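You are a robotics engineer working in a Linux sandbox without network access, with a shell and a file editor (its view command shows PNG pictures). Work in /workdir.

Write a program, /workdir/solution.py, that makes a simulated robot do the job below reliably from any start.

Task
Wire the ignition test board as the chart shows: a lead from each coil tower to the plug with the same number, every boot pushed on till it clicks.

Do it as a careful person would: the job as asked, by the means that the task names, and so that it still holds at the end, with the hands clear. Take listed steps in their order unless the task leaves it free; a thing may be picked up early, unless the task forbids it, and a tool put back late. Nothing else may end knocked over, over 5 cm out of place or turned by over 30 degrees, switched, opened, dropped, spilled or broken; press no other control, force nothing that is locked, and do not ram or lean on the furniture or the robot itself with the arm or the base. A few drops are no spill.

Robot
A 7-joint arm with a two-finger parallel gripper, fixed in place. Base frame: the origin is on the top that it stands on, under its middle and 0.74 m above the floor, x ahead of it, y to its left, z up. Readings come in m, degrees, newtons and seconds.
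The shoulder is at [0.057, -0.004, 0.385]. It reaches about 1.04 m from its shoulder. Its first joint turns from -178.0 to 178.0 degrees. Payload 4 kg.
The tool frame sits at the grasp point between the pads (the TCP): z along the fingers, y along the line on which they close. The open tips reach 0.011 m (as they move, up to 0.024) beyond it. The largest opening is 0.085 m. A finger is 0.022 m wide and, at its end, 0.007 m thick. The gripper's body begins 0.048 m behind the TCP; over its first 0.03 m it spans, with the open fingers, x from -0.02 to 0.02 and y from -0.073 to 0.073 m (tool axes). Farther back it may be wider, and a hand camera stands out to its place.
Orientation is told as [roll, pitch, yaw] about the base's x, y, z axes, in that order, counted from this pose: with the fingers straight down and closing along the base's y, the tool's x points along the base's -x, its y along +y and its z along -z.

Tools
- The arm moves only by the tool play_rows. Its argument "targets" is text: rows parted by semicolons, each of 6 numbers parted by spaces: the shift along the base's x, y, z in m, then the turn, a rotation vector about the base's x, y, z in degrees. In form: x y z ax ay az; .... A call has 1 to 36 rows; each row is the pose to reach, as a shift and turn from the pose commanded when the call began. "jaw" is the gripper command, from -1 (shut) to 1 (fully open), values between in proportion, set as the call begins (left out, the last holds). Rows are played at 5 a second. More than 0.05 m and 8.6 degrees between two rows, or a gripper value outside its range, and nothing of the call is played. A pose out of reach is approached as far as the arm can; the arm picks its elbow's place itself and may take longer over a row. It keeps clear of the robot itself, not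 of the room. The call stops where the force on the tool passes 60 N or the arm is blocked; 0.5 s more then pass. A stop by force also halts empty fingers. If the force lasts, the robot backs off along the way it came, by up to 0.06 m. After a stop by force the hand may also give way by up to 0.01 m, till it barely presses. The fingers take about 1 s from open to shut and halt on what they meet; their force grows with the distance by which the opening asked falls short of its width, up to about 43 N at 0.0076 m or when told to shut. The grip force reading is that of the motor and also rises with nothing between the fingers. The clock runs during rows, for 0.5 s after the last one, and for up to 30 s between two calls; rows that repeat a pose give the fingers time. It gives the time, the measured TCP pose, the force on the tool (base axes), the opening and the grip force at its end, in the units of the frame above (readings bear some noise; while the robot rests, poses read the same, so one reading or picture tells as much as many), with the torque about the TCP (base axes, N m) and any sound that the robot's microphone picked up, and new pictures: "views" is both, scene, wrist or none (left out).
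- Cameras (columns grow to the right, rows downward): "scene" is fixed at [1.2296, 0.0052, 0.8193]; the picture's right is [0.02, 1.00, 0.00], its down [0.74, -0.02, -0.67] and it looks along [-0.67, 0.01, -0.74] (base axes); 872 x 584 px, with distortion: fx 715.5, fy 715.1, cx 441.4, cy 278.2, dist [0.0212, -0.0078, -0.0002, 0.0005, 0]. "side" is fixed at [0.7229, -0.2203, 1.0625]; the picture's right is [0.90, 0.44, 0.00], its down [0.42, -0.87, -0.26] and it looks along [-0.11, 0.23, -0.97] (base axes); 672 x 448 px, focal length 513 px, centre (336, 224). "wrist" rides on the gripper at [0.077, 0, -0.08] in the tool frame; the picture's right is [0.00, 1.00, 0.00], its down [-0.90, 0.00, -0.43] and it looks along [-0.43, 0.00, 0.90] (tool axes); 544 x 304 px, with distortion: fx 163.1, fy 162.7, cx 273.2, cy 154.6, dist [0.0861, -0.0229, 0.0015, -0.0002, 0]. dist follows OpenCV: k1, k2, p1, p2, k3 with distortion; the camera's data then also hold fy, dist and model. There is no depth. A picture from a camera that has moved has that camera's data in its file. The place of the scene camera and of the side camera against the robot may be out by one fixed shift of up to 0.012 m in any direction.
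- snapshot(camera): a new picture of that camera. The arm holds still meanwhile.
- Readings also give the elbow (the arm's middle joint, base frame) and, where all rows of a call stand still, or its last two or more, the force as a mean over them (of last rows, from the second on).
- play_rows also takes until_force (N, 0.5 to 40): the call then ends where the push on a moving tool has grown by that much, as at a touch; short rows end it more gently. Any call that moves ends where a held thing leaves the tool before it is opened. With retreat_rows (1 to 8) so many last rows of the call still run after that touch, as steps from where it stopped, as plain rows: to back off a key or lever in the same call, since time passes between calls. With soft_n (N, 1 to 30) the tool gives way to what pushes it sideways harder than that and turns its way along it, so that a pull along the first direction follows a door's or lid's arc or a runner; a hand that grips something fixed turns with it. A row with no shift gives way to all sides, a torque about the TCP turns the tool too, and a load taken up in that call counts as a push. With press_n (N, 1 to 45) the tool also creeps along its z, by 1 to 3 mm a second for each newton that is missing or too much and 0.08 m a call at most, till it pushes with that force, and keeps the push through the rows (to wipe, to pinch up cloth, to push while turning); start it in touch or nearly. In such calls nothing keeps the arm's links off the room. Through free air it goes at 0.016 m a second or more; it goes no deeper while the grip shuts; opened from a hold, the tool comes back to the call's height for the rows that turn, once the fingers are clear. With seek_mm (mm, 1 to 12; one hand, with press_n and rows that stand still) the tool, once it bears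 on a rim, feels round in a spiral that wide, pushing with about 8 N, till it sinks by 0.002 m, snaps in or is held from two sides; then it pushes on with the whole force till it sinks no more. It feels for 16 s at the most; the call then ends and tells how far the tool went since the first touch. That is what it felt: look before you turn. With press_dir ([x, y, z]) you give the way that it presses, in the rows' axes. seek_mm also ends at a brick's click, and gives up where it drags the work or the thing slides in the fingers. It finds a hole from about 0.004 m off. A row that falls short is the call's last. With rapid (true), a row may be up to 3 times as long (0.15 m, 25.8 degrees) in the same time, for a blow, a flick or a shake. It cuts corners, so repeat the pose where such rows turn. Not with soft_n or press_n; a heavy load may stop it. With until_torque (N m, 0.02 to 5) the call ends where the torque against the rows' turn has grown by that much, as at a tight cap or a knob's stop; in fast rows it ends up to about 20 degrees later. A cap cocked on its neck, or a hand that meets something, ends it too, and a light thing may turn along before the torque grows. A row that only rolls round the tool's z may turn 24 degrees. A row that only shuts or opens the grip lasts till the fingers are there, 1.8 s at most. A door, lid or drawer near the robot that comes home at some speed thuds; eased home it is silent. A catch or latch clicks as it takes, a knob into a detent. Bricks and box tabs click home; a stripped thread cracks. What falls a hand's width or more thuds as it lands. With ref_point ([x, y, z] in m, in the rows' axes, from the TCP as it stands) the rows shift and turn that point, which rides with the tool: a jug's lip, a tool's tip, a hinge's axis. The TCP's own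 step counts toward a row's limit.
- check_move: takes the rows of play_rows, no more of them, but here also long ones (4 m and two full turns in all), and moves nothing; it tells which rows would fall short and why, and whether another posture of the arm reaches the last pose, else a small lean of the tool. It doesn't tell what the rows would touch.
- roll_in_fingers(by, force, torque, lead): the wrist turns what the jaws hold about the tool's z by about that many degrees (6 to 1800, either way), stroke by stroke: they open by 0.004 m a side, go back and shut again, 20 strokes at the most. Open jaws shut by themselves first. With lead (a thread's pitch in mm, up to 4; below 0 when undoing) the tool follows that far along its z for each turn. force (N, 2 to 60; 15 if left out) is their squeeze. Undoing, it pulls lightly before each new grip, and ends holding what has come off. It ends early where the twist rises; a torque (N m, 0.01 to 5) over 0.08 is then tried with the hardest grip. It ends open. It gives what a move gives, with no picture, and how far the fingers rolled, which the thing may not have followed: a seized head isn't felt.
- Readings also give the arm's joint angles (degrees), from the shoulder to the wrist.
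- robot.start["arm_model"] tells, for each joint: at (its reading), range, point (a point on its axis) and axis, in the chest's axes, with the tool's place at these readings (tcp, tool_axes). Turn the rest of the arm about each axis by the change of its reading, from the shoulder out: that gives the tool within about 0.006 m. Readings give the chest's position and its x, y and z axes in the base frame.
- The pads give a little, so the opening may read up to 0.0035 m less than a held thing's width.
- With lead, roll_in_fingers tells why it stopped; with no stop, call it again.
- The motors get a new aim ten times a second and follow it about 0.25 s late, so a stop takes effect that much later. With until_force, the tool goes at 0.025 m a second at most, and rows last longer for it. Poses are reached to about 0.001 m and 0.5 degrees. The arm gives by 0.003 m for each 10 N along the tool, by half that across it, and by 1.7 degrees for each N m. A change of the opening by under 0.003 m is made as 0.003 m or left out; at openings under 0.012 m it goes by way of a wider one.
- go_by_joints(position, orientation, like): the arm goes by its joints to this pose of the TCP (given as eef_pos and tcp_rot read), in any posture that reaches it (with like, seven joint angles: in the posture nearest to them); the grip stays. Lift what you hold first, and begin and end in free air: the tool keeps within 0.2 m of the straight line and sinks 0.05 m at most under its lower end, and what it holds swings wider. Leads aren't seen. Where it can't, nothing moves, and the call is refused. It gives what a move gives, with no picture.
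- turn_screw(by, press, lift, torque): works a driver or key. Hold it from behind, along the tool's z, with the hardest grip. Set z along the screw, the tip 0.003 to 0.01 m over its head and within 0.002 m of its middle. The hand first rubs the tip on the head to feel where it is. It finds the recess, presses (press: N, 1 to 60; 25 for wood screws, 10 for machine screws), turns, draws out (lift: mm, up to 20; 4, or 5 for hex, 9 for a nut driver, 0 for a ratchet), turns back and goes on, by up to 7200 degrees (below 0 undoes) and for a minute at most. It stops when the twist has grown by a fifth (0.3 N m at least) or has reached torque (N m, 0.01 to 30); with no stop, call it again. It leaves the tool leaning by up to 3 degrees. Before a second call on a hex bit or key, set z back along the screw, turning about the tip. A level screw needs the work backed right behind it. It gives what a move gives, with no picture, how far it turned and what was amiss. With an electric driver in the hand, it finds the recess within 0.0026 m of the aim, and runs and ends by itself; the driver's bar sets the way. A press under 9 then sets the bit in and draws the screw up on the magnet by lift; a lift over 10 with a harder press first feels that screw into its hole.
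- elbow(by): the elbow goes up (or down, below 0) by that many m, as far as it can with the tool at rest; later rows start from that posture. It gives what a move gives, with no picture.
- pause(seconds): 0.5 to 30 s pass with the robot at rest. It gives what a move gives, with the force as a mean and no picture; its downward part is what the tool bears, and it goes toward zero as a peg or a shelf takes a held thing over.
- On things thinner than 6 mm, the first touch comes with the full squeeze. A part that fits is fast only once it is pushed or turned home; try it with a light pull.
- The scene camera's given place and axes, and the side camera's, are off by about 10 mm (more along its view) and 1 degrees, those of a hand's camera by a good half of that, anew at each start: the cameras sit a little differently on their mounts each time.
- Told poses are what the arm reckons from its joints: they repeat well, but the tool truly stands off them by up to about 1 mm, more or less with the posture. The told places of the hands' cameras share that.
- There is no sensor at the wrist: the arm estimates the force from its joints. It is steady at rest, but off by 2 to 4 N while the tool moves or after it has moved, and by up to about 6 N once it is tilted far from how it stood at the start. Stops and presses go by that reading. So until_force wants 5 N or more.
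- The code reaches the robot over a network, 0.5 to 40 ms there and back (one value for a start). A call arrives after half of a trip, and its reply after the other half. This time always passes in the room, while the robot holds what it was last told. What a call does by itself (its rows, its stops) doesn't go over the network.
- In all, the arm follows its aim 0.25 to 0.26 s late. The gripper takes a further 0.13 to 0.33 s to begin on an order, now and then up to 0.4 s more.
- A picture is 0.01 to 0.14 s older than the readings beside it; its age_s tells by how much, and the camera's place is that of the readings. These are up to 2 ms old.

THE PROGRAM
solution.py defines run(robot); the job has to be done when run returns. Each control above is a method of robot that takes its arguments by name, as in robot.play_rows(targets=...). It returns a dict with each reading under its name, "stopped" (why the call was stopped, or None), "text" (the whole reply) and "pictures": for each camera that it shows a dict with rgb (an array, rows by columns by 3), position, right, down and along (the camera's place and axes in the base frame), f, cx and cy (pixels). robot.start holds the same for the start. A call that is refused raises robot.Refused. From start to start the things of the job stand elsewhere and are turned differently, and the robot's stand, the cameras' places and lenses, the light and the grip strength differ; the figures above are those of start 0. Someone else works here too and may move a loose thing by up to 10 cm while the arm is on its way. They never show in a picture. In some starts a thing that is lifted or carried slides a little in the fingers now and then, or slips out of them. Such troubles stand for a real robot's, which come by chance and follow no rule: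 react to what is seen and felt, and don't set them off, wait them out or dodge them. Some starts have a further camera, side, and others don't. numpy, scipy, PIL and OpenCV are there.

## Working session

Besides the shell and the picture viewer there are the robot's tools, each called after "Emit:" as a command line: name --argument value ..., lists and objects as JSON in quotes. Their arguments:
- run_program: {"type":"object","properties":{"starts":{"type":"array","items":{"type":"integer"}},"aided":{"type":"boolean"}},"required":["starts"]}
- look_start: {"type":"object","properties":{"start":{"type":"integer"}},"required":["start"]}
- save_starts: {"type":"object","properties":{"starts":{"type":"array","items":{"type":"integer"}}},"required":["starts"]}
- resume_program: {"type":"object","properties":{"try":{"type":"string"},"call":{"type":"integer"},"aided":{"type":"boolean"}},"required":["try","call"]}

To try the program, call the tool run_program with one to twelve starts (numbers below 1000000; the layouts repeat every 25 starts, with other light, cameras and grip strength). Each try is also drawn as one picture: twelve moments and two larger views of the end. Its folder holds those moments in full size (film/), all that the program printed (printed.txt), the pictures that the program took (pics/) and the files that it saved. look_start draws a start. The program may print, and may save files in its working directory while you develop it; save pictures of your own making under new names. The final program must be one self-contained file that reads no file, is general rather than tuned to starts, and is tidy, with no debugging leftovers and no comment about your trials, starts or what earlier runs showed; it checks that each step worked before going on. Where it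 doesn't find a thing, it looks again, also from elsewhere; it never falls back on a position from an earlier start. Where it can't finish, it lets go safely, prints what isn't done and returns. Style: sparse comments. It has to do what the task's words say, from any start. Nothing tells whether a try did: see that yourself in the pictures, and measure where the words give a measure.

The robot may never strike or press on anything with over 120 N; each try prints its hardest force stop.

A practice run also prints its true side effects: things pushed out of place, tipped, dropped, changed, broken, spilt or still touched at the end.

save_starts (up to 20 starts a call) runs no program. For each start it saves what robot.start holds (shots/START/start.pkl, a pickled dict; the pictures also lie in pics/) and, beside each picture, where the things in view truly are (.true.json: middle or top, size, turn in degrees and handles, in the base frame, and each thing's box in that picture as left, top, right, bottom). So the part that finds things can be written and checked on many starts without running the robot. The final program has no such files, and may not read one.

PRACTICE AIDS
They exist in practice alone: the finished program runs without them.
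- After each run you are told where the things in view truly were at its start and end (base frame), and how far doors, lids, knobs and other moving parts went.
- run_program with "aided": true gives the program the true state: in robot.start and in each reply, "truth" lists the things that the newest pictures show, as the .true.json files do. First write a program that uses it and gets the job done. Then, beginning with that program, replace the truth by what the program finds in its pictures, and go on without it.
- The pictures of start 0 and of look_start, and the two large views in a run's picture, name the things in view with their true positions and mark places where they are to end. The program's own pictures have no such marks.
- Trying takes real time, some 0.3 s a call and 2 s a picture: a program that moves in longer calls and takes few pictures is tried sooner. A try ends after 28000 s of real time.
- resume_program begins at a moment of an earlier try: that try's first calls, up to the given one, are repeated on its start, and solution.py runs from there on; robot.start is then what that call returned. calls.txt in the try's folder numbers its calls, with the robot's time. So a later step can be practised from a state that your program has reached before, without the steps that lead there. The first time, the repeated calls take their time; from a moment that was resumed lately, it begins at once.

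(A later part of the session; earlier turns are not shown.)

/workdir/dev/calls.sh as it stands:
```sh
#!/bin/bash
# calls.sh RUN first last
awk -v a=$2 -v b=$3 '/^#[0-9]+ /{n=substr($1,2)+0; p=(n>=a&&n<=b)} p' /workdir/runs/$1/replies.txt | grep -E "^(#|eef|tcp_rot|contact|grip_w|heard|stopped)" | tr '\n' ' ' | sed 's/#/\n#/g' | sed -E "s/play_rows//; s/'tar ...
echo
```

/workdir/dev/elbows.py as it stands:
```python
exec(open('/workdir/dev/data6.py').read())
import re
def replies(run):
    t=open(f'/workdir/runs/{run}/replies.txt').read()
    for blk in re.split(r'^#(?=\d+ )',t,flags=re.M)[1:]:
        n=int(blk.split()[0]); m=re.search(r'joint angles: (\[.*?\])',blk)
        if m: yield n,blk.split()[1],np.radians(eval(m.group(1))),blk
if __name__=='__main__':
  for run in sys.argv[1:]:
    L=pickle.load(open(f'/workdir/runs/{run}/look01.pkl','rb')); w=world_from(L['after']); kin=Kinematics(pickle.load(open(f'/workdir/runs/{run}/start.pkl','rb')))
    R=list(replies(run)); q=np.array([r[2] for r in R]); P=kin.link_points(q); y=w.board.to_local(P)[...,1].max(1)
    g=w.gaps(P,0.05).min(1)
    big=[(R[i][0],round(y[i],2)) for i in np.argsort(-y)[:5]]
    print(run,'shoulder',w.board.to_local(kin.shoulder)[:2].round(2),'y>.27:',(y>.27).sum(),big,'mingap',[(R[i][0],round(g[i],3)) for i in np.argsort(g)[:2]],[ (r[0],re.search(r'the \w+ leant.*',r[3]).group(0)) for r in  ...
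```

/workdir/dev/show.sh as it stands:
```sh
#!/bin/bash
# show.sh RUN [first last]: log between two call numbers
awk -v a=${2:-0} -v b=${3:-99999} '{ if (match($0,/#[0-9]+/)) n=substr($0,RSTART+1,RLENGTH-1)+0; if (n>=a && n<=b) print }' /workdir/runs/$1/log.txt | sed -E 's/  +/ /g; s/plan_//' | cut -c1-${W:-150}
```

Emit:
run_program --starts '[100,201,303,404,505,606,708,809,910,1011,1112,1213]'

```text
start 100: the program ran to its end; ended at 1042 s after 576 calls; force stops 0; side effects: none; picture: runs/029_start100/film.png
truly, at the start (base frame, m): ignition lead middle [0.303, -0.158, 0.005]; long plug boot middle [0.155, -0.14, 0.009], turned 74.0 degrees; short coil boot middle [0.185, -0.086, 0.011], turned 74.0 degrees; ignition lead middle [0.5, -0.133, 0.005]; long plug boot middle [0.352, -0.119, 0.009], turned 77.0 degrees; short coil boot middle [0.379, -0.063, 0.011], turned 77.0 degrees; ignition lead middle [0.738, 0.195, 0.005]; long plug boot middle [0.612, 0.28, 0.009], turned 41.0 degrees; short coil boot middle [0.666, 0.31, 0.011], turned 42.0 degrees; ignition lead middle [0.869, 0.303, 0.005]; long plug boot middle [0.73, 0.363, 0.009], turned 55.0 degrees; short coil boot middle [0.776, 0.405, 0.011], turned 55.0 degrees
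truly, at the end (base frame, m): ignition lead middle [0.527, 0.128, 0.204]; long plug boot middle [0.599, 0.087, 0.084], turned -54.0 degrees; short coil boot middle [0.449, 0.145, 0.084], turned 0.0 degrees; ignition lead middle [0.598, 0.116, 0.213]; long plug boot middle [0.648, 0.137, 0.084], turned -179.0 degrees; short coil boot middle [0.532, 0.147, 0.084], turned 0.0 degrees; ignition lead middle [0.527, 0.079, 0.221]; long plug boot middle [0.55, 0.038, 0.084], turned 54.0 degrees; short coil boot middle [0.489, 0.105, 0.084], turned 26.0 degrees; ignition lead middle [0.501, 0.084, 0.216]; long plug boot middle [0.5, -0.012, 0.084], turned 41.0 degrees; short coil boot middle [0.491, 0.187, 0.084], turned -9.0 degrees; wiring chart middle [0.401, 0.356, 0.133], turned 33.0 degrees
All four leads are on and have clicked.

start 201: the program ran to its end; ended at 2213 s after 1129 calls; force stops 0; side effects: none; picture: runs/029_start201/film.png
truly, at the start (base frame, m): ignition lead middle [0.808, -0.329, 0.005]; long plug boot middle [0.742, -0.464, 0.009], turned 143.0 degrees; short coil boot middle [0.707, -0.421, 0.011], turned 144.0 degrees; ignition lead middle [0.781, -0.294, 0.01]; long plug boot middle [0.635, -0.341, 0.01], turned 99.0 degrees; short coil boot middle [0.644, -0.265, 0.011], turned 89.0 degrees; ignition lead middle [0.336, 0.088, 0.007]; long plug boot middle [0.235, -0.027, 0.009], turned 129.0 degrees; short coil boot middle [0.22, 0.024, 0.012], turned 133.0 degrees; ignition lead middle [0.284, 0.143, 0.007]; long plug boot middle [0.156, 0.06, 0.009], turned 112.0 degrees; short coil boot middle [0.15, 0.121, 0.011], turned 112.0 degrees; wiring chart middle [0.268, -0.316, 0.133], turned 137.0 degrees
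truly, at the end (base frame, m): ignition lead middle [0.494, -0.129, 0.198]; long plug boot middle [0.479, -0.038, 0.084], turned -19.0 degrees; short coil boot middle [0.421, -0.187, 0.084], turned 1.0 degrees; ignition lead middle [0.415, -0.052, 0.223]; long plug boot middle [0.429, 0.012, 0.084], turned -77.0 degrees; short coil boot middle [0.419, -0.105, 0.084], turned -33.0 degrees; ignition lead middle [0.482, -0.197, 0.173]; long plug boot middle [0.577, -0.137, 0.084], turned 24.0 degrees; short coil boot middle [0.459, -0.229, 0.037], turned 21.0 degrees; ignition lead middle [0.496, -0.14, 0.217]; long plug boot middle [0.528, -0.087, 0.084], turned -42.0 degrees; short coil boot middle [0.461, -0.147, 0.084], turned -18.0 degrees; wiring chart middle [0.268, -0.316, 0.133], turned 137.0 degrees
Not done: time cap.

start 303: the program ran to its end; ended at 994 s after 548 calls; force stops 0; side effects: none; picture: runs/029_start303/film.png
truly, at the start (base frame, m): ignition lead middle [0.29, -0.216, 0.007]; long plug boot middle [0.155, -0.152, 0.009], turned 54.0 degrees; short coil boot middle [0.191, -0.122, 0.011], turned 58.0 degrees; ignition lead middle [0.371, -0.181, 0.007]; long plug boot middle [0.265, -0.075, 0.009], turned 35.0 degrees; short coil boot middle [0.321, -0.052, 0.011], turned 33.0 degrees; ignition lead middle [0.723, 0.142, 0.005]; long plug boot middle [0.597, 0.224, 0.009], turned 45.0 degrees; short coil boot middle [0.648, 0.257, 0.011], turned 45.0 degrees; ignition lead middle [0.776, 0.351, 0.005]; long plug boot middle [0.671, 0.46, 0.009], turned 33.0 degrees; short coil boot middle [0.729, 0.481, 0.011], turned 33.0 degrees; wiring chart middle [0.269, 0.283, 0.133], turned 48.0 degrees
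truly, at the end (base frame, m): ignition lead middle [0.523, 0.147, 0.218]; long plug boot middle [0.578, 0.137, 0.084], turned 104.0 degrees; short coil boot middle [0.461, 0.147, 0.084], turned 17.0 degrees; ignition lead middle [0.441, 0.114, 0.202]; long plug boot middle [0.528, 0.087, 0.084], turned -42.0 degrees; short coil boot middle [0.378, 0.145, 0.084], turned -1.0 degrees; ignition lead middle [0.496, 0.112, 0.171]; long plug boot middle [0.479, 0.038, 0.084], turned -76.0 degrees; short coil boot middle [0.419, 0.105, 0.084], turned 24.0 degrees; ignition lead middle [0.453, 0.085, 0.209]; long plug boot middle [0.43, -0.012, 0.084], turned 32.0 degrees; short coil boot middle [0.421, 0.187, 0.084], turned 0.0 degrees; wiring chart middle [0.269, 0.283, 0.133], turned 48.0 degrees
All four leads are on and have clicked.

start 404: the program ran to its end; ended at 1011 s after 540 calls; force stops 0; side effects: none; picture: runs/029_start404/film.png
truly, at the start (base frame, m): ignition lead middle [0.329, -0.307, 0.005]; long plug boot middle [0.214, -0.209, 0.009], turned 38.0 degrees; short coil boot middle [0.269, -0.182, 0.011], turned 38.0 degrees; ignition lead middle [0.445, -0.223, 0.005]; long plug boot middle [0.323, -0.133, 0.009], turned 42.0 degrees; short coil boot middle [0.377, -0.103, 0.011], turned 42.0 degrees; ignition lead middle [0.804, 0.275, 0.005]; long plug boot middle [0.655, 0.299, 0.009], turned 69.0 degrees; short coil boot middle [0.689, 0.35, 0.011], turned 69.0 degrees; ignition lead middle [0.688, 0.37, 0.01]; long plug boot middle [0.602, 0.488, 0.009], turned 22.0 degrees; short coil boot middle [0.662, 0.498, 0.011], turned 23.0 degrees
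truly, at the end (base frame, m): ignition lead middle [0.53, 0.115, 0.211]; long plug boot middle [0.599, 0.087, 0.084], turned 51.0 degrees; short coil boot middle [0.449, 0.145, 0.084], turned 1.0 degrees; ignition lead middle [0.599, 0.118, 0.207]; long plug boot middle [0.648, 0.137, 0.084], turned 41.0 degrees; short coil boot middle [0.532, 0.147, 0.084], turned 12.0 degrees; ignition lead middle [0.483, 0.093, 0.208]; long plug boot middle [0.5, -0.012, 0.084], turned -53.0 degrees; short coil boot middle [0.491, 0.187, 0.084], turned -2.0 degrees; ignition lead middle [0.514, 0.088, 0.21]; long plug boot middle [0.55, 0.038, 0.084], turned 1.0 degrees; short coil boot middle [0.489, 0.105, 0.084], turned 25.0 degrees; wiring chart middle [0.28, 0.247, 0.133], turned 53.0 degrees
All four leads are on and have clicked.

start 505: the program ran to its end; ended at 1103 s after 590 calls; force stops 0; side effects: none; picture: runs/029_start505/film.png
truly, at the start (base frame, m): ignition lead middle [0.37, -0.11, 0.005]; long plug boot middle [0.225, -0.067, 0.009], turned 62.0 degrees; short coil boot middle [0.265, -0.021, 0.011], turned 62.0 degrees; ignition lead middle [0.357, 0.082, 0.005]; long plug boot middle [0.208, 0.058, 0.009], turned 88.0 degrees; short coil boot middle [0.224, 0.117, 0.011], turned 88.0 degrees; ignition lead middle [0.478, 0.573, 0.005]; long plug boot middle [0.327, 0.581, 0.009], turned 75.0 degrees; short coil boot middle [0.355, 0.636, 0.011], turned 75.0 degrees; ignition lead middle [0.361, 0.61, 0.009]; long plug boot middle [0.216, 0.575, 0.009], turned 91.0 degrees; short coil boot middle [0.228, 0.635, 0.011], turned 91.0 degrees
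truly, at the end (base frame, m): ignition lead middle [0.299, 0.365, 0.21]; long plug boot middle [0.362, 0.385, 0.084], turned 135.0 degrees; short coil boot middle [0.215, 0.32, 0.084], turned 36.0 degrees; ignition lead middle [0.319, 0.429, 0.216]; long plug boot middle [0.362, 0.455, 0.084], turned 163.0 degrees; short coil boot middle [0.272, 0.38, 0.084], turned 46.0 degrees; ignition lead middle [0.296, 0.32, 0.214]; long plug boot middle [0.362, 0.245, 0.084], turned 66.0 degrees; short coil boot middle [0.215, 0.38, 0.084], turned 36.0 degrees; ignition lead middle [0.318, 0.354, 0.207]; long plug boot middle [0.362, 0.315, 0.084], turned 90.0 degrees; short coil boot middle [0.272, 0.32, 0.084], turned 72.0 degrees; wiring chart middle [0.018, 0.43, 0.133], turned 103.0 degrees
All four leads are on and have clicked.

start 606: the program ran to its end; ended at 1113 s after 567 calls; force stops 0; side effects: none; picture: runs/029_start606/film.png
truly, at the start (base frame, m): ignition lead middle [0.699, -0.418, 0.005]; long plug boot middle [0.614, -0.543, 0.009], turned 134.0 degrees; short coil boot middle [0.582, -0.491, 0.011], turned 134.0 degrees; ignition lead middle [0.8, -0.265, 0.005]; long plug boot middle [0.707, -0.384, 0.01], turned 130.0 degrees; short coil boot middle [0.679, -0.33, 0.011], turned 131.0 degrees; ignition lead middle [0.466, 0.092, 0.005]; long plug boot middle [0.391, -0.039, 0.009], turned 139.0 degrees; short coil boot middle [0.355, 0.011, 0.011], turned 139.0 degrees; ignition lead middle [0.282, 0.118, 0.005]; long plug boot middle [0.195, -0.005, 0.009], turned 133.0 degrees; short coil boot middle [0.164, 0.048, 0.011], turned 133.0 degrees; wiring chart middle [0.329, -0.314, 0.133], turned 132.0 degrees
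truly, at the end (base frame, m): ignition lead middle [0.484, -0.115, 0.224]; long plug boot middle [0.5, -0.059, 0.084], turned -113.0 degrees; short coil boot middle [0.49, -0.175, 0.084], turned -44.0 degrees; ignition lead middle [0.512, -0.195, 0.216]; long plug boot middle [0.549, -0.109, 0.084], turned -12.0 degrees; short coil boot middle [0.491, -0.258, 0.084], turned -5.0 degrees; ignition lead middle [0.553, -0.249, 0.194]; long plug boot middle [0.648, -0.207, 0.084], turned -51.0 degrees; short coil boot middle [0.449, -0.216, 0.084], turned -74.0 degrees; ignition lead middle [0.56, -0.204, 0.217]; long plug boot middle [0.599, -0.158, 0.084], turned 6.0 degrees; short coil boot middle [0.532, -0.218, 0.084], turned -36.0 degrees; wiring chart middle [0.329, -0.314, 0.133], turned 132.0 degrees
All four leads are on and have clicked.

start 708: the program ran to its end; ended at 1200 s after 648 calls; force stops 0; side effects: none; picture: runs/029_start708/film.png
truly, at the start (base frame, m): ignition lead middle [0.739, -0.354, 0.005]; long plug boot middle [0.661, -0.483, 0.009], turned 137.0 degrees; short coil boot middle [0.626, -0.432, 0.011], turned 137.0 degrees; ignition lead middle [0.679, -0.229, 0.005]; long plug boot middle [0.618, -0.367, 0.009], turned 145.0 degrees; short coil boot middle [0.577, -0.322, 0.011], turned 145.0 degrees; ignition lead middle [0.321, 0.107, 0.005]; long plug boot middle [0.219, -0.004, 0.009], turned 126.0 degrees; short coil boot middle [0.195, 0.052, 0.011], turned 126.0 degrees; ignition lead middle [0.272, 0.216, 0.005]; long plug boot middle [0.175, 0.1, 0.009], turned 128.0 degrees; short coil boot middle [0.148, 0.156, 0.011], turned 129.0 degrees
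truly, at the end (base frame, m): ignition lead middle [0.393, -0.07, 0.21]; long plug boot middle [0.429, 0.012, 0.084], turned 31.0 degrees; short coil boot middle [0.418, -0.104, 0.084], turned -3.0 degrees; ignition lead middle [0.427, -0.113, 0.214]; long plug boot middle [0.479, -0.038, 0.084], turned -12.0 degrees; short coil boot middle [0.421, -0.187, 0.084], turned 8.0 degrees; ignition lead middle [0.474, -0.129, 0.214]; long plug boot middle [0.577, -0.136, 0.084], turned -93.0 degrees; short coil boot middle [0.378, -0.145, 0.084], turned -97.0 degrees; ignition lead middle [0.507, -0.147, 0.21]; long plug boot middle [0.528, -0.087, 0.084], turned 24.0 degrees; short coil boot middle [0.461, -0.147, 0.084], turned -11.0 degrees; wiring chart middle [0.315, -0.356, 0.133], turned 151.0 degrees
All four leads are on and have clicked.

start 809: the program ran to its end; ended at 1291 s after 679 calls; force stops 0; side effects: none; picture: runs/029_start809/film.png
truly, at the start (base frame, m): ignition lead middle [0.371, -0.196, 0.007]; long plug boot middle [0.271, -0.085, 0.009], turned 31.0 degrees; short coil boot middle [0.314, -0.073, 0.012], turned 37.0 degrees; ignition lead middle [0.331, -0.088, 0.005]; long plug boot middle [0.23, 0.023, 0.009], turned 30.0 degrees; short coil boot middle [0.289, 0.044, 0.011], turned 32.0 degrees; ignition lead middle [0.71, 0.324, 0.005]; long plug boot middle [0.566, 0.369, 0.009], turned 61.0 degrees; short coil boot middle [0.607, 0.415, 0.011], turned 61.0 degrees; ignition lead middle [0.655, 0.429, 0.005]; long plug boot middle [0.516, 0.493, 0.009], turned 27.0 degrees; short coil boot middle [0.576, 0.508, 0.011], turned 27.0 degrees
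truly, at the end (base frame, m): ignition lead middle [0.529, 0.22, 0.218]; long plug boot middle [0.578, 0.208, 0.084], turned 141.0 degrees; short coil boot middle [0.461, 0.218, 0.084], turned 12.0 degrees; ignition lead middle [0.447, 0.173, 0.202]; long plug boot middle [0.528, 0.158, 0.084], turned -41.0 degrees; short coil boot middle [0.378, 0.216, 0.084], turned -10.0 degrees; ignition lead middle [0.436, 0.142, 0.22]; long plug boot middle [0.479, 0.109, 0.084], turned 31.0 degrees; short coil boot middle [0.418, 0.176, 0.084], turned 42.0 degrees; ignition lead middle [0.418, 0.178, 0.207]; long plug boot middle [0.429, 0.059, 0.084], turned 18.0 degrees; short coil boot middle [0.42, 0.258, 0.084], turned 134.0 degrees; wiring chart middle [0.293, 0.334, 0.133], turned 44.0 degrees
All four leads are on and have clicked.

start 910: the program ran to its end; ended at 414 s after 234 calls; force stops 0; side effects: none; picture: runs/029_start910/film.png
truly, at the start (base frame, m): ignition lead middle [0.718, -0.448, 0.005]; long plug boot middle [0.692, -0.595, 0.009], turned 161.0 degrees; short coil boot middle [0.639, -0.563, 0.011], turned 161.0 degrees; ignition lead middle [0.756, -0.239, 0.005]; long plug boot middle [0.693, -0.371, 0.009], turned 150.0 degrees; short coil boot middle [0.648, -0.329, 0.011], turned 150.0 degrees; ignition lead middle [0.455, 0.086, 0.005]; long plug boot middle [0.344, -0.016, 0.009], turned 121.0 degrees; short coil boot middle [0.325, 0.042, 0.011], turned 121.0 degrees; ignition lead middle [0.394, 0.252, 0.004]; long plug boot middle [0.303, 0.131, 0.009], turned 132.0 degrees; short coil boot middle [0.274, 0.185, 0.011], turned 132.0 degrees; wiring chart middle [0.404, -0.423, 0.133], turned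 137.0 degrees
truly, at the end (base frame, m): ignition lead middle [0.718, -0.448, 0.005]; long plug boot middle [0.692, -0.595, 0.009], turned 161.0 degrees; short coil boot middle [0.639, -0.563, 0.011], turned 161.0 degrees; ignition lead middle [0.756, -0.239, 0.005]; long plug boot middle [0.693, -0.371, 0.009], turned 150.0 degrees; short coil boot middle [0.648, -0.329, 0.011], turned 150.0 degrees; ignition lead middle [0.54, -0.211, 0.211]; long plug boot middle [0.648, -0.207, 0.084], turned -57.0 degrees; short coil boot middle [0.449, -0.216, 0.084], turned -62.0 degrees; ignition lead middle [0.448, -0.279, 0.161]; long plug boot middle [0.328, -0.212, 0.029], turned 53.0 degrees; short coil boot middle [0.532, -0.218, 0.084], turned 30.0 degrees; wiring chart middle [0.404, -0.423, 0.133], turned 137.0 degrees
.py", line 1953, in g
    r=f(*a,**k)
  File "solution.py", line 1856, in finish_lead
    boot = self.find_free_end(fixed)
  File "solution.py", line 1849, in find_free_end
    end = world.lines[fixed][-1] * [1, 1, 0]
          ~~~~~~~~~~~^^^^^^^
KeyError: <<run_path>.Boot object at 0x7f3e225418d0>

start 1011: the program ran to its end; ended at 1137 s after 616 calls; force stops 0; side effects: none; picture: runs/029_start1011/film.png
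truly, at the start (base frame, m): ignition lead middle [0.296, 0.023, 0.005]; long plug boot middle [0.151, 0.067, 0.009], turned 62.0 degrees; short coil boot middle [0.192, 0.113, 0.011], turned 62.0 degrees; ignition lead middle [0.46, 0.099, 0.005]; long plug boot middle [0.317, 0.148, 0.009], turned 60.0 degrees; short coil boot middle [0.359, 0.193, 0.011], turned 60.0 degrees; ignition lead middle [0.408, 0.711, 0.005]; long plug boot middle [0.263, 0.668, 0.009], turned 95.0 degrees; short coil boot middle [0.272, 0.729, 0.011], turned 95.0 degrees; ignition lead middle [0.327, 0.787, 0.005]; long plug boot middle [0.179, 0.745, 0.009], turned 88.0 degrees; short coil boot middle [0.194, 0.805, 0.011], turned 88.0 degrees; wiring chart middle [0.03, 0.483, 0.133], turned 94.0 degrees
truly, at the end (base frame, m): ignition lead middle [0.295, 0.463, 0.212]; long plug boot middle [0.362, 0.485, 0.084], turned 138.0 degrees; short coil boot middle [0.215, 0.42, 0.084], turned 35.0 degrees; ignition lead middle [0.322, 0.524, 0.218]; long plug boot middle [0.362, 0.555, 0.084], turned 167.0 degrees; short coil boot middle [0.272, 0.48, 0.084], turned 60.0 degrees; ignition lead middle [0.282, 0.412, 0.211]; long plug boot middle [0.362, 0.345, 0.084], turned 5.0 degrees; short coil boot middle [0.215, 0.48, 0.084], turned 34.0 degrees; ignition lead middle [0.347, 0.355, 0.151]; long plug boot middle [0.362, 0.414, 0.084], turned -54.0 degrees; short coil boot middle [0.273, 0.419, 0.087], turned 73.0 degrees
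All four leads are on and have clicked.

start 1112: the program ran to its end; ended at 1264 s after 673 calls; force stops 0; side effects: none; picture: runs/029_start1112/film.png
truly, at the start (base frame, m): ignition lead middle [0.779, -0.401, 0.01]; long plug boot middle [0.78, -0.538, 0.013], turned 13.0 degrees; short coil boot middle [0.752, -0.534, 0.011], turned -19.0 degrees; ignition lead middle [0.749, -0.375, 0.009]; long plug boot middle [0.616, -0.443, 0.01], turned 105.0 degrees; short coil boot middle [0.611, -0.385, 0.012], turned 107.0 degrees; ignition lead middle [0.392, 0.047, 0.005]; long plug boot middle [0.339, -0.095, 0.009], turned 148.0 degrees; short coil boot middle [0.295, -0.052, 0.011], turned 148.0 degrees; ignition lead middle [0.297, 0.189, 0.005]; long plug boot middle [0.239, 0.05, 0.009], turned 146.0 degrees; short coil boot middle [0.197, 0.095, 0.011], turned 146.0 degrees; wiring chart middle [0.236, -0.297, 0.133], turned 125.0 degrees
truly, at the end (base frame, m): ignition lead middle [0.499, -0.071, 0.11]; long plug boot middle [0.499, -0.059, 0.084], turned 112.0 degrees; short coil boot middle [0.489, -0.175, 0.084], turned 13.0 degrees; ignition lead middle [0.482, -0.188, 0.205]; long plug boot middle [0.549, -0.109, 0.084], turned 24.0 degrees; short coil boot middle [0.491, -0.258, 0.084], turned -21.0 degrees; ignition lead middle [0.541, -0.21, 0.209]; long plug boot middle [0.648, -0.207, 0.084], turned -41.0 degrees; short coil boot middle [0.449, -0.216, 0.084], turned -62.0 degrees; ignition lead middle [0.534, -0.193, 0.214]; long plug boot middle [0.599, -0.158, 0.084], turned -26.0 degrees; short coil boot middle [0.532, -0.218, 0.084], turned -25.0 degrees; wiring chart middle [0.235, -0.298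, 0.133], turned 125.0 degrees
All four leads are on and have clicked.

start 1213: the program ran to its end; ended at 1173 s after 623 calls; force stops 0; side effects: none; picture: runs/029_start1213/film.png
truly, at the start (base frame, m): ignition lead middle [0.24, -0.304, 0.005]; long plug boot middle [0.168, -0.171, 0.009], turned 17.0 degrees; short coil boot middle [0.229, -0.166, 0.011], turned 17.0 degrees; ignition lead middle [0.39, -0.143, 0.005]; long plug boot middle [0.272, -0.049, 0.009], turned 40.0 degrees; short coil boot middle [0.326, -0.021, 0.011], turned 40.0 degrees; ignition lead middle [0.809, 0.249, 0.005]; long plug boot middle [0.674, 0.317, 0.009], turned 52.0 degrees; short coil boot middle [0.722, 0.355, 0.011], turned 52.0 degrees; ignition lead middle [0.746, 0.348, 0.011]; long plug boot middle [0.677, 0.479, 0.009], turned 19.0 degrees; short coil boot middle [0.738, 0.486, 0.011], turned 19.0 degrees; wiring chart middle [0.254, 0.238, 0.133], turned 64.0 degrees
truly, at the end (base frame, m): ignition lead middle [0.529, 0.108, 0.203]; long plug boot middle [0.598, 0.087, 0.084], turned -136.0 degrees; short coil boot middle [0.45, 0.145, 0.085], turned -116.0 degrees; ignition lead middle [0.601, 0.152, 0.217]; long plug boot middle [0.649, 0.137, 0.084], turned 139.0 degrees; short coil boot middle [0.532, 0.147, 0.084], turned 11.0 degrees; ignition lead middle [0.484, 0.092, 0.21]; long plug boot middle [0.5, -0.011, 0.084], turned -41.0 degrees; short coil boot middle [0.491, 0.187, 0.084], turned -2.0 degrees; ignition lead middle [0.504, 0.072, 0.215]; long plug boot middle [0.55, 0.038, 0.084], turned -1.0 degrees; short coil boot middle [0.489, 0.105, 0.084], turned 26.0 degrees; wiring chart middle [0.254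, 0.239, 0.133], turned 64.0 degrees
All four leads are on and have clicked.
```

```bash
cd /workdir; W=150 dev/show.sh 029_start910 125 | head -40; echo; W=140 dev/show.sh 029_start1011 | grep -v -E '^ L|^numbers'
```

```text
 L5 #133 t232 n6: b[38 -12 1]11
START 2 #133 t232 sb0 mv0
 L6 #145 t247 n5: b[38 -12 1]11P g[44 -13 1]8P
 fetch b[38 -12 1] 4.7 at [40 -36 3] mid[44 -13 45] to[18 -13 4] way-174
 L7 #185 t328 n6: b[43 -12 1]11P g[40 -8 1]8P
START 2 #185 t328 sb0 mv1
 L8 #193 t338 n4: b[43 -12 1]11P g[40 -8 1]8P
 fitting g[40 -8 1] 4.7 at [39 -8 3] (2.7) h146 dip45 s53 spot[24 10 0]
 ! #220 play uf7.0 8: joint 6 at its end (1 is at the shoulder); [-7 0 12] [1 4 1] 0.0325
 ! #221 play uf12 5: joint 6 at its end (1 is at the shoulder); [-7 0 13] [ 2 4 -2] 0.0328
 ! #222 play uf12 5: joint 6 at its end (1 is at the shoulder); [-7 0 15] [ 3 4 -1] 0.0325
 ! #223 play uf12 4: joint 6 at its end (1 is at the shoulder); [-7 0 16] [2 3 1] 0.0328
 ! #224 play uf12 5: joint 6 at its end (1 is at the shoulder); [-8 1 18] [ 2 2 -1] 0.0325
 ! #225 play uf12 4: joint 6 at its end (1 is at the shoulder); [-8 1 19] [ 2 3 -1] 0.0328
 ! #226 play uf12 4: joint 6 at its end (1 is at the shoulder); [-8 1 21] [2 2 0] 0.0325
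 ! #227 play uf12 4: joint 6 at its end (1 is at the shoulder); [-8 1 22] [ 2 2 -1] 0.0325
 ! #228 play uf12 3: joint 6 at its end (1 is at the shoulder); [-8 2 23] [2 3 1] 0.0325
 ! #229 play uf12 3: joint 6 at its end (1 is at the shoulder); [-8 2 24] [2 2 0] 0.0328
 ! #230 play uf12 3: joint 6 at its end (1 is at the shoulder); [-8 2 25] [ 1 2 -1] 0.0325
 ! #231 play uf12 3: joint 6 at its end (1 is at the shoulder); [-8 2 26] [2 2 0] 0.0325
 ! #232 play uf12 3: joint 6 at its end (1 is at the shoulder); [-8 2 26] [2 3 0] 0.0328
 ! #233 play uf12 3: joint 6 at its end (1 is at the shoulder); [-9 2 27] [2 2 0] 0.0325
 ! #234 play uf12 3: joint 6 at its end (1 is at the shoulder); [-9 3 28] [ 2 3 -1] 0.0328
FINISH black 2 #234 t414 sb0 mv0
Traceback (most recent call last):
 File "solution.py", line 1996, in run
 try: _main(robot)
 ~~~~~^^^^^^^
 File "solution.py", line 1900, in run
 job.wire()
 ~~~~~~~~^^
 File "solution.py", line 1886, in wire
 self.setbacks += not self.next_step()
 ~~~~~~~~~~~~~~^^
 File "solution.py", line 1953, in g
 r=f(*a,**k)
 File "solution.py", line 1878, in next_step
 return self.finish_lead(seated[kind, number], (OTHER[kind], number))
 ~~~~~~~~~~~~~~~~^^^^^^^^^^^^^^^^^^^^^^^^^^^^^^^^^^^^^^^^^^^^^
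 File "solution.py", line 1953, in g

chart [4 13 0] 0.68
START 4 #45 t59 sb0 mv0
 fitting g[-26 -12 1] 1.4 at [-26 -13 2] (0.8) h60 dip52 s165 spot[-23 2 0]
REFUSED 72 go_by_joints it found no way there; nothing moved
REFUSED 74 go_by_joints it found no way there; nothing moved
REFUSED 76 go_by_joints it found no way there; nothing moved
FINISH black 4 #100 t155 sb0 mv0
 fitting b[-17 2 3] 0.5 at [-17 0 4] (0.3) h-143 dip45 mid[-4 -6 17]
START 3 #146 t239 sb0 mv0
 fitting g[-34 5 1] 1.5 at [-34 4 3] (1.2) h36 dip45 s141 spot[-27 3 0]
FINISH black 3 #193 t331 sb0 mv0
 fitting b[-27 -1 3] 0.5 at [-26 -2 4] (0.2) h-131 dip35 mid[-15 -15 22]
START 2 #234 t408 sb0 mv0
 fetch g[36 5 1] 4.7 at [33 -18 3] mid[1 -17 44] to[-45 -10 4] way-165
START 2 #307 t540 sb0 mv1
 fitting g[-22 -11 1] 3.0 at [-23 -11 3] (2.3) h-107 dip45 s147 spot[-24 5 0]
 ! #363 play [-36 3 17] [15 44 -4] 0.0688
 run FAILED #364 t646 [-24 -4 26]->[-37 3 17] w0.0853
FINISH black 2 #388 t681 sb0 mv0
 ! #389 play thud [-27 -24 11] [ 3 -2 2] 0.0853
 fitting b[-15 -16 2] 11.6 at [-14 -17 4] (9.3) h-119 dip15 mid[-12 -17 17]
START 1 #439 t786 sb0 mv0
 fetch g[26 -5 1] 4.3 at [23 -27 3] mid[-2 -15 55] to[-18 -10 4] way-13
START 1 #508 t926 sb0 mv1
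 fitting g[-41 -6 1] 3.5 at [-40 -6 3] (1.4) h36 dip52 s141 spot[-23 3 0]
 way cost 7.8 [10 7 17]->[-22 -14 23] #539 t988
FINISH black 1 #557 t1026 sb0 mv0
 fitting b[-18 6 3] 7.7 at [-19 5 4] (1.9) h-155 dip15 mid[-25 1 32]
 ! #585 play uf7.0 row 14: F changed by as much as was asked; the c [-17 -15 9] [2 3 5] 0.0288
 SNAG #585 t1083
 backed out #588 t1096 [-20 -10 29]
END #616 t1137 real 1355 cpu 120 joints 63 b1 b2 b3 b4 g1 g2 g3 g4
```

```bash
cd /workdir; W=140 dev/show.sh 029_start201
```

```text
numbers (3, 1, 2, 4) 1.96
numbers (1, 2, 3, 4) 0.04
numbers (3, 1, 2, 4) 3.62
numbers (1, 2, 3, 4) 0.71
chart [-1 14 0] 0.69
 L1 #48 t66 n6: b[22 5 1]11P b[33 4 1]10P g[26 2 1]8P g[38 0 1]7P
START 1 #48 t66 sb0 mv0
 L2 #56 t80 n4: b[21 5 1]11P b[33 4 1]10P g[26 2 1]8P g[38 0 1]8P
 fitting g[26 2 1] 1.1 at [26 1 3] (0.7) h-140 dip52 s-35 spot[24 -12 0]
 L3 #96 t168 n6: b[26 -7 3]8S b[33 4 1]10 g[38 0 1]8
FINISH black 1 #96 t168 sb0 mv0
 L4 #104 t180 n4: b[26 -6 3]11S b[33 6 1]10P g[37 0 1]8P
 fitting b[26 -6 3] 0.5 at [25 -7 4] (0.3) h-44 dip25 mid[8 -10 17]
 L5 #135 t236 n6: b[33 6 1]10P g[37 0 1]8P
START 2 #135 t236 sb0 mv0
 L6 #144 t250 n4: b[33 5 1]11P g[37 0 1]8P
 fitting g[37 0 1] 8.6 at [37 -1 3] (5.8) h-80 dip25 s35 spot[17 11 0]
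 L7 #199 t349 n6: b[10 9 3]10S
FINISH black 2 #199 t349 sb0 mv0
 L8 #210 t366 n4: b[10 9 3]10S
 fitting b[10 9 3] 1.6 at [11 8 5] (1.0) h-32 dip45 mid[15 -3 17]
 L9 #251 t449 n6: 
START 3 #251 t449 sb0 mv0
 L10 #267 t476 n6: b[-29 -2 1]11P b[-45 -1 1]11P g[-40 -1 1]8P g[-24 -8 1]8P
 L11 #283 t503 n5: b[-29 -2 1]11P g[-40 -1 1]8P g[-24 -8 1]7P b[-45 -1 1]11P
 fetch g[-24 -8 1] 6.3 at [-37 -24 3] mid[-16 4 48] to[48 -13 4] way-27
 L12 #322 t591 n6: g[28 -4 2]9P b[27 -1 1]9P g[30 -21 1]8 g[45 -6 1]7 b[-45 -1 1]11P g[-40 -1 1]8P
START 3 #322 t591 sb0 mv1
 L13 #332 t609 n4: b[24 -5 1]10P g[28 -4 2]9P b[27 -1 1]9P b[-45 -1 1]11P g[-40 -1 1]8P g[30 -21 1]8P g[45 -6 1]7
 fitting g[28 -4 2] 5.0 at [30 -5 4] (3.4) h135 dip52 s30 spot[20 9 0]
 L14 #377 t692 n6: b[23 -6 2]8 b[-45 -1 1]11P g[-40 -1 1]8P g[30 -21 1]8 g[45 -6 1]7
FINISH black 3 #377 t692 sb0 mv0
 L15 #399 t734 n6: b[16 7 4]11S b[23 -6 1]10P b[-45 -1 1]11P g[-40 -1 1]8P g[30 -21 1]8P g[45 -6 1]7
 fitting b[16 7 4] 0.7 at [16 6 5] (0.3) h-44 dip35 mid[17 -11 17]
 L16 #442 t822 n6: b[-45 -1 1]11P b[23 -6 1]10P g[-40 -1 1]8P g[30 -21 1]8P g[45 -6 1]7
START 4 #442 t822 sb0 mv0
 L17 #451 t839 n4: b[23 -6 1]11P g[30 -22 1]8P b[-45 -1 1]11P g[-40 -1 1]8P
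 fitting g[30 -22 1] 13.7 at [31 -21 2] (8.3) h99 dip52 s-5 spot[24 -18 0]
 way cost 7.0 [2 2 15]->[20 -15 28] #488 t920
 way cost 7.1 [2 2 15]->[10 -7 39] #488 t920
 way cost 9.5 [2 2 15]->[7 -16 40] #488 t920
 way cost 6.7 [2 2 15]->[5 -3 37] #488 t920
 ! #489 play uf7.0 row 2: F changed by as much as was asked; the co [3 6 18] [ 4 4 -1] 0.0329
 run FAILED #490 t929 [3 2 15]->[5 -3 37] w0.0329
 way cost 7.2 [2 2 15]->[11 6 37] #490 t929
 way cost 7.9 [2 2 15]->[2 2 38] #490 t929
 way cost 5.1 [2 2 15]->[5 -5 37] #490 t929
 way cost 6.7 [2 2 15]->[11 -10 38] #490 t929
 ! #491 play uf7.840000000000001 row 2: F changed by as much as was asked; the co [2 6 18] [4 3 0] 0.0329
 run FAILED #492 t937 [2 2 15]->[5 -5 37] w0.0332
 way cost 6.0 [2 2 15]->[5 -9 36] #492 t937
 way cost 5.2 [2 2 15]->[5 -3 41] #492 t937
 way cost 6.1 [2 2 15]->[17 -15 30] #492 t937
 way cost 5.7 [2 2 15]->[15 -15 37] #492 t937
 ! #493 play uf8.780800000000001 row 2: F changed by as much as was asked; the co [2 5 18] [2 4 0] 0.0329
 run FAILED #494 t945 [2 2 15]->[5 -3 41] w0.0332
 way cost 4.9 [2 2 15]->[14 -8 37] #494 t945
 way cost 6.6 [2 2 15]->[0 1 38] #494 t945
 way cost 4.9 [2 2 15]->[22 -13 32] #494 t945
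 way cost 5.1 [2 2 15]->[13 -12 36] #494 t945
 ! #495 play uf9.834496000000001 row 2: F changed by as much as was asked; the co [2 5 18] [ 3 5 -2] 0.0329
 run FAILED #496 t953 [2 2 15]->[22 -13 32] w0.0329
 way cost 4.7 [2 2 15]->[16 -4 36] #496 t953
 way cost 6.0 [2 2 15]->[10 -7 36] #496 t953
 way cost 6.6 [2 2 15]->[9 -23 25] #496 t953
 way cost 4.7 [2 2 15]->[8 -11 38] #496 t953
 ! #497 play uf11.014635520000002 row 2: F changed by as much as was asked; the co [2 5 18] [ 2 5 -2] 0.0329
 run FAILED #498 t961 [2 2 15]->[8 -11 38] w0.0329
 way cost 5.3 [2 2 15]->[1 -2 35] #498 t961
 way cost 6.0 [2 2 15]->[5 3 37] #498 t961
 way cost 5.4 [2 2 15]->[19 -1 40] #498 t961
 way cost 5.6 [2 2 15]->[1 6 35] #498 t961
 ! #499 play uf12.336391782400003 row 2: F changed by as much as was asked; the co [2 5 19] [ 3 5 -5] 0.0329
 run FAILED #500 t969 [2 3 15]->[1 -2 35] w0.0332
 way cost 5.2 [2 3 16]->[14 -2 34] #500 t969
 way cost 5.0 [2 3 16]->[12 0 39] #500 t969
 way cost 10.0 [2 3 16]->[7 7 34] #500 t969
 way cost 4.6 [2 3 16]->[8 -6 39] #500 t969
 ! #501 play uf13.816758796288005 row 2: F changed by as much as was asked; the co [2 5 19] [ 3 5 -5] 0.0329
 run FAILED #502 t977 [2 3 16]->[8 -6 39] w0.0332
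 way cost 9.4 [1 3 16]->[13 6 36] #502 t977
 way cost 9.1 [1 3 16]->[12 6 35] #502 t977
 way cost 4.4 [1 3 16]->[14 -14 39] #502 t977
 ! #503 play uf15.474769851842566 row 2: F changed by as much as was asked; the co [3 6 19] [ 3 5 -2] 0.0329
 run FAILED #504 t985 [1 3 16]->[10 0 37] w0.0329
 way cost 4.2 [1 3 16]->[17 -23 29] #504 t985
 way cost 4.2 [1 3 16]->[19 -20 34] #504 t985
 ! #505 play uf17.331742234063675 row 2: F changed by as much as was asked; the co [2 6 19] [ 3 4 -2] 0.0329
 run FAILED #506 t992 [1 3 16]->[15 -11 36] w0.0332
 ! #507 play uf19.411551302151317 row 2: F changed by as much as was asked; the co [2 5 19] [ 3 5 -5] 0.0325
 run FAILED #508 t1000 [1 3 16]->[15 -3 36] w0.0332
 way cost 5.1 [1 3 16]->[6 -14 37] #508 t1000
 ! #509 play uf21.740937458409476 row 2: F changed by as much as was asked; the co [2 5 19] [ 5 6 -7] 0.0325
 run FAILED #510 t1008 [1 3 16]->[12 6 37] w0.0332
 way cost 4.2 [1 3 16]->[10 -15 35] #510 t1008
 ! #511 play uf24.349849953418616 row 2: F changed by as much as was asked; the co [2 5 19] [ 3 6 -6] 0.0325
 run FAILED #512 t1016 [1 3 16]->[8 -5 37] w0.0332
 ! #513 play uf27.27183194782885 row 2: F changed by as much as was asked; the co [2 5 19] [ 2 5 -4] 0.0329
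 run FAILED #514 t1021 [1 4 17]->[4 -5 36] w0.0332
 ! #515 play uf30.544451781568316 row 2: F changed by as much as was asked; the co [3 4 21] [ 4 6 -8] 0.0325
 run FAILED #516 t1027 [1 4 17]->[11 -4 36] w0.0335
 ! #517 play uf34.20978599535652 row 2: F changed by as much as was asked; the co [2 4 21] [ 3 6 -9] 0.0325
 run FAILED #518 t1032 [0 4 18]->[0 1 36] w0.0329
 ! #519 play uf38.31496031479931 pop [4 4 35] [-1 2 1] 0.0329
 run FAILED #521 t1052 [0 5 18]->[4 4 35] w0.0329
 looks off grey[3 3 8] 0.21 #538 t1087
 looks off grey[3 3 8] 0.16 #549 t1104
 L18 #549 t1104 n6: b[17 -2 4]10S b[-45 -1 1]11P g[-40 -1 1]8P
FINISH grey 1 #549 t1104 sb0 mv0
 way cost 7.2 [7 -16 19]->[-18 -3 11] #560 t1130
 L19 #565 t1142 n6: b[-45 -1 1]11P b[17 -2 4]10S g[-40 -1 1]8P
 L20 #580 t1170 n6: b[-45 -1 1]11 b[17 -2 4]10S g[-40 -1 1]8
 L21 #603 t1215 n6: b[13 3 4]9 b[-45 -1 1]11 g[-40 -1 1]8
 way cost 10.5 [-9 -26 23]->[-22 -15 21] #620 t1249
 L22 #622 t1253 n6: b[-45 -1 1]11 b[13 3 4]9 g[-40 -1 1]8
 L23 #634 t1277 n6: b[14 3 4]10 b[-45 -1 1]11 g[-40 -1 1]8
 L24 #654 t1307 n6: b[13 3 4]10 b[-45 -1 1]11 g[-40 -1 1]8
 shift b[-10 -12 8] 20.7 at [-10 4 24] mid[0 -1 34] to[10 -6 18] way49
 ! #665 play uf8.0 row 5: F changed by as much as was asked; the co [-7 2 33] [ 5 2 -6] 0.0059
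 run FAILED #666 t1342 [-10 4 31]->[10 -6 18] w0.0059
 put_back #666 t1342 w0.0059 at [-10 4 32]
 L25 #685 t1378 n6: b[13 3 4]9S b[-45 -1 1]11 g[-40 -1 1]8
 L26 #697 t1398 n6: b[14 2 5]9S b[-45 -1 1]11 g[-40 -1 1]8
FINISH grey 1 #697 t1398 sb1 mv0
 L27 #720 t1438 n6: b[-45 -1 1]11 b[14 2 5]9S g[-40 -1 1]8
 L28 #737 t1467 n6: b[-45 -1 1]11 b[14 2 5]9S g[-40 -1 1]8
 L29 #757 t1501 n6: b[13 3 4]10S b[-45 -1 1]11 g[-40 -1 1]8
 L30 #776 t1538 n6: b[13 3 5]10S b[-45 -1 1]11 g[-40 -1 1]8
 L31 #789 t1560 n6: b[13 3 5]10S b[-45 -1 1]11 g[-40 -1 1]8
 L32 #805 t1586 n6: b[13 3 4]10S b[-45 -1 1]11 g[-40 -1 1]8
 shift b[-10 -12 8] 19.9 at [-10 1 24] mid[-10 -2 35] to[10 -6 14] way1
 ! #816 play uf8.0 row 6: F changed by as much as was asked; the co [-17 1 33] [ 2 4 -4] 0.0059
 run FAILED #817 t1624 [-10 1 31]->[10 -6 14] w0.0059
 put_back #817 t1624 w0.0059 at [-10 2 31]
 L33 #835 t1659 n6: b[13 3 4]9S b[-45 -1 1]11 g[-40 -1 1]8
 L34 #850 t1684 n6: b[14 3 5]10S b[-45 -1 1]11 g[-40 -1 1]8
FINISH black 4 #850 t1684 sb2 mv0
 L35 #858 t1699 n4: b[13 3 5]10S b[-45 -1 1]11 g[-40 -1 1]8
 fitting b[13 3 5] 1.3 at [14 2 5] (0.9) h-104 dip45 mid[11 -5 27]
 L36 #889 t1772 n6: b[-45 -1 1]11 g[-40 -1 1]8
FINISH grey 1 #889 t1772 sb0 mv0
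 way cost 12.5 [-18 -4 22]->[-12 -19 15] #898 t1792
 way cost 5.7 [-18 -4 22]->[-5 -19 17] #898 t1792
 L37 #908 t1811 n6: b[-45 -1 1]11 g[-40 -1 1]8
 way cost 19.4 [-23 5 12]->[-13 -21 9] #916 t1828
 way cost 10.6 [-23 5 12]->[-10 -22 8] #916 t1828
 L38 #922 t1838 n6: g[-8 -10 16]7S b[-45 -1 1]11 g[-40 -1 1]8
 fitting g[-8 -10 16] 30.7 at [-7 -9 18] (14.3) h-20 dip5 mid[8 -3 37]
 shift b[-10 -12 8] 11.0 at [-8 2 28] mid[-21 2 31] to[-14 1 18] way-1
 ! #929 play uf8.0 row 5: F changed by as much as was asked; the co [-8 2 34] [ 4 1 -3] 0.0059
 put_back #929 t1864 w0.0059 at [-8 2 34]
REFUSED 950 go_by_joints it found no way there; nothing moved
 L39 #955 t1906 n6: b[-45 -1 1]11 g[-40 -1 1]8
 L40 #974 t1939 n6: b[-45 -1 1]11 g[-40 -1 1]8
FINISH grey 1 #974 t1939 sb1 mv0
 L41 #995 t1977 n6: b[-45 -1 1]11 g[-40 -1 1]8
 L42 #1014 t2010 n6: b[-45 -1 1]11 g[-40 -1 1]8
 L43 #1033 t2037 n6: b[-45 -1 1]11 g[-40 -1 1]8
 L44 #1047 t2062 n6: b[-45 -1 1]11 g[-40 -1 1]8
 L45 #1063 t2089 n6: b[-45 -1 1]11 g[-40 -1 1]8
 L46 #1079 t2114 n6: b[-45 -1 1]11 g[-40 -1 1]8
 shift b[-10 -12 8] 13.2 at [-8 1 26] mid[-22 3 28] to[-15 5 14] way5
 take FAILED #1094 t2152 w0.0229
 L47 #1110 t2182 n6: b[-45 -1 1]11 g[-40 -1 1]8
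 L48 #1129 t2213 n6: b[-45 -1 1]11 g[-40 -1 1]8
END #1129 t2213 real 2541 cpu 374 joints 120 b1 b2 b3 b4 g2 g3 g4
```

```bash
cd /workdir; dev/calls.sh 029_start1011 340 392 | grep -v snapshot | cut -c1-110; W=140 dev/show.sh 029_start1011 305 400 | grep ' L'; ls runs/029_start1011/pics | sed -n '1,400p' | awk -F_ '$1>335 && $1<392' | grep png | tr '\n' ' '; cat dev/way.py
```

```text
#340  {5,uf12} [0.2858,0.4171,0.1211] [-0.5,-42.4,162.5] F[1.3,-2.3,3.1] w0.022 
#341  {3,seek} [0.2898,0.4147,0.0938] [-0.2,-51.7,163.3] F[2.8,-3.6,4.0] w0.0224 heard: snap stopped in row 3:
#342  {1} [0.2898,0.4147,0.0938] [-0.1,-51.7,163.3] F[2.8,-3.4,3.7] w0.0224 
#343  {6,'jaw': -0.22352941176470587} [0.2898,0.4147,0.0938] [-0.1,-51.7,163.3] F[2.8,-3.4,3.3] w0.0332 
#344  {29,uf7.0} [0.3949,0.3826,0.1801] [-0.1,-51.7,163.2] F[1.4,-2.5,1.1] w0.0328 
#345  {6,uf7.0} [0.325,0.1936,0.27] [-14.8,-31.5,174.5] F[1.6,-1.6,-0.3] w0.0328 
#346  {6,'jaw': 1.0} [0.3258,0.194,0.2705] [-14.7,-31.5,174.6] F[0.4,-1.5,0.6] w0.0853 
#348  {8} [0.3486,0.3406,0.3513] [2.4,-17.8,-147.6] F[0.2,-1.0,-1.5] w0.0853 
#350  {7} [0.2578,0.3398,0.3445] [4.3,-1.6,-104.8] F[1.7,-0.2,-1.6] w0.0848 
#351 go_by_joints  [0.2577,0.3396,0.345] [4.2,-1.6,-105.0] F[1.9,-1.1,-1.9] w0.0848 
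#352  {5} [0.1928,0.3369,0.3411] [11.8,6.4,-73.1] F[2.3,-0.6,-2.1] w0.0848 
#354  {3} [0.2196,0.3011,0.319] [0.0,5.6,-60.4] F[1.1,0.4,-1.8] w0.0848 
#355  {1} [0.2281,0.2878,0.3116] [-3.1,8.9,-56.4] F[0.4,2.0,-2.4] w0.0844 
#356  {1} [0.2375,0.2757,0.3031] [-3.9,13.6,-52.9] F[1.8,1.2,-2.4] w0.0844 
#357  {1} [0.2452,0.2637,0.2984] [-3.3,19.2,-49.5] F[2.0,1.5,-1.3] w0.0844 
#358  {1} [0.2543,0.2529,0.29] [-0.5,24.5,-45.9] F[0.6,0.2,-0.5] w0.0844 
#359  {1} [0.2601,0.2438,0.2858] [4.4,28.6,-42.1] F[1.9,1.7,-3.1] w0.084 
#360  {3} [0.2809,0.2151,0.268] [25.7,34.1,-27.6] F[2.1,4.5,-0.7] w0.084 
#361  {1} [0.2858,0.2087,0.2643] [32.3,33.1,-24.8] F[3.8,2.4,-1.8] w0.084 
#363  {9} [0.2131,0.0931,0.1705] [31.9,43.5,-18.2] F[15.4,44.3,-4.4] w0.0688 
#364  {12} [0.2865,0.2071,0.2646] [31.9,33.1,-24.8] F[3.8,-0.9,0.4] w0.0853 
#365  {8} [0.2534,0.1098,0.1711] [21.5,59.6,-44.7] F[5.6,2.6,0.6] w0.084 
#367  {10} [0.1942,0.1972,0.2226] [-19.4,30.7,-21.6] F[1.5,-1.8,1.2] w0.0853 
#368  {9} [0.132,0.2903,0.2751] [-18.8,-11.0,16.7] F[1.7,0.8,-2.7] w0.0848 
#370  {5} [0.2664,0.3655,0.3615] [-11.0,-4.0,27.5] F[0.6,-0.7,-1.4] w0.0853 
#371 go_by_joints  [0.2662,0.365,0.3616] [-11.1,-4.2,27.4] F[0.0,1.0,-1.3] w0.0853 
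#372  {1} [0.2937,0.3798,0.3791] [-8.7,-4.6,31.0] F[1.0,-0.4,0.3] w0.0853 
#374  {4} [0.238,0.498,0.3684] [-9.2,2.3,22.3] F[0.2,-1.0,-0.4] w0.0853 
#375 go_by_joints  [0.2385,0.4979,0.3684] [-8.6,2.6,22.3] F[0.2,-0.3,-1.3] w0.0853 
#376  {2} [0.2101,0.5552,0.3641] [-10.3,2.3,22.7] F[-0.5,0.5,-1.2] w0.0853 
#378  {13} [0.4741,0.3714,0.297] [-3.6,34.9,-34.3] F[1.3,-1.7,2.3] w0.0853 
#380  {5} [0.4493,0.3499,0.1322] [2.3,59.4,-24.5] F[1.9,-3.4,2.2] w0.0853 
#382  {4} [0.4162,0.2987,0.1585] [22.4,61.8,-30.8] F[3.4,-1.1,1.8] w0.0853 
#383 go_by_joints  [0.4163,0.2982,0.158] [23.4,62.0,-29.9] F[4.1,-3.3,2.6] w0.0853 
#384 go_by_joints  [0.4167,0.2981,0.1583] [23.4,62.0,-29.9] F[4.0,-3.0,1.0] w0.0853 
#385  {3} [0.3936,0.2604,0.177] [47.0,53.3,-21.9] F[4.0,-1.2,0.4] w0.0853 
#387  {8} [0.4741,0.5248,0.1852] [-3.4,45.3,-53.3] F[3.2,-0.5,1.2] w0.0853 
#389  {10} [0.4809,0.1759,0.1079] [0.9,46.8,-44.3] F[2.9,-2.0,2.0] w0.0853 heard: thud 
#391  {9} [0.4374,0.2513,0.1539] [-29.0,24.5,-12.3] F[0.6,0.0,1.1] w0.0853 
#392 go_by_joints  [0.4379,0.2524,0.1557] [-28.9,24.6,-12.3] F[0.2,-2.1,1.7] w0.0853 

 L12 #307 t540 n6: b[-21 -15 1]10P g[-21 -12 1]9P b[22 -2 1]9P g[28 -3 1]8P
 L13 #317 t553 n4: b[-21 -15 1]10P g[-22 -11 1]7P b[22 -2 1]9P g[28 -3 1]8P
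 L14 #369 t653 n6: b[22 -2 1]9P g[28 -3 1]8P
 L15 #388 t681 n6: b[21 -3 1]9P g[28 -3 1]8P
336_wrist.png 339_wrist.png 341_wrist.png 343_wrist.png 346_wrist.png 348_wrist.png 350_wrist.png 352_wrist.png 354_wrist.png 358_wrist.png 368_wrist.png 380_scene.png 380_wrist.png 389_wrist.png exec(open('/workdir/dev/elbows.py').read().split("if __name__")[0])
# way.py RUN LOOK a b : arches of that look + hand at each reply between calls a and b
run,n,a,b=sys.argv[1],*map(int,sys.argv[2:5])
L=load_look(run,n); w=world_from(L['after']); kin=L['kin']
Q=[(r[0],r[2]) for r in replies(run) if a<=r[0]<=b]
ims=[]
for ax in ((0,1),(0,2),(1,2)):
    im=np.full((420,520,3),255,'uint8'); off=(260,210 if ax[1]==1 else 400)
    f=lambda p:(int(off[0]+p[ax[0]]*700),int(off[1]-p[ax[1]]*700))
    for p in w.board.to_local(w.cloud): cv2.circle(im,f(p),2,(0,0,255),-1)
    for p in np.vstack([TOWERS,PLUGS]): cv2.circle(im,f(p),4,(200,160,0),-1)
    last=None
    for k,q in Q:
        p,R=kin.forward(q)[:2]; P=w.board.to_local(np.array([p,p-.07*R[:,2],p-.07*R[:,2]+.06*R[:,1],p-.07*R[:,2]-.06*R[:,1]]))
        if last is not None and norm(p-last)<.01: continue
        if last is not None: cv2.line(im,f(w.board.to_local(last)),f(P[0]),(0,160,0),1)
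        cv2.line(im,f(P[0]),f(P[1]),(255,0,0),1); cv2.line(im,f(P[2]),f(P[3]),(255,0,0),1); cv2.putText(im,str(k),f(P[0]),0,.35,(0,0,0),1); last=p
    ims.append(im)
mont(ims,3,1.0,'/workdir/view/a.png')
```

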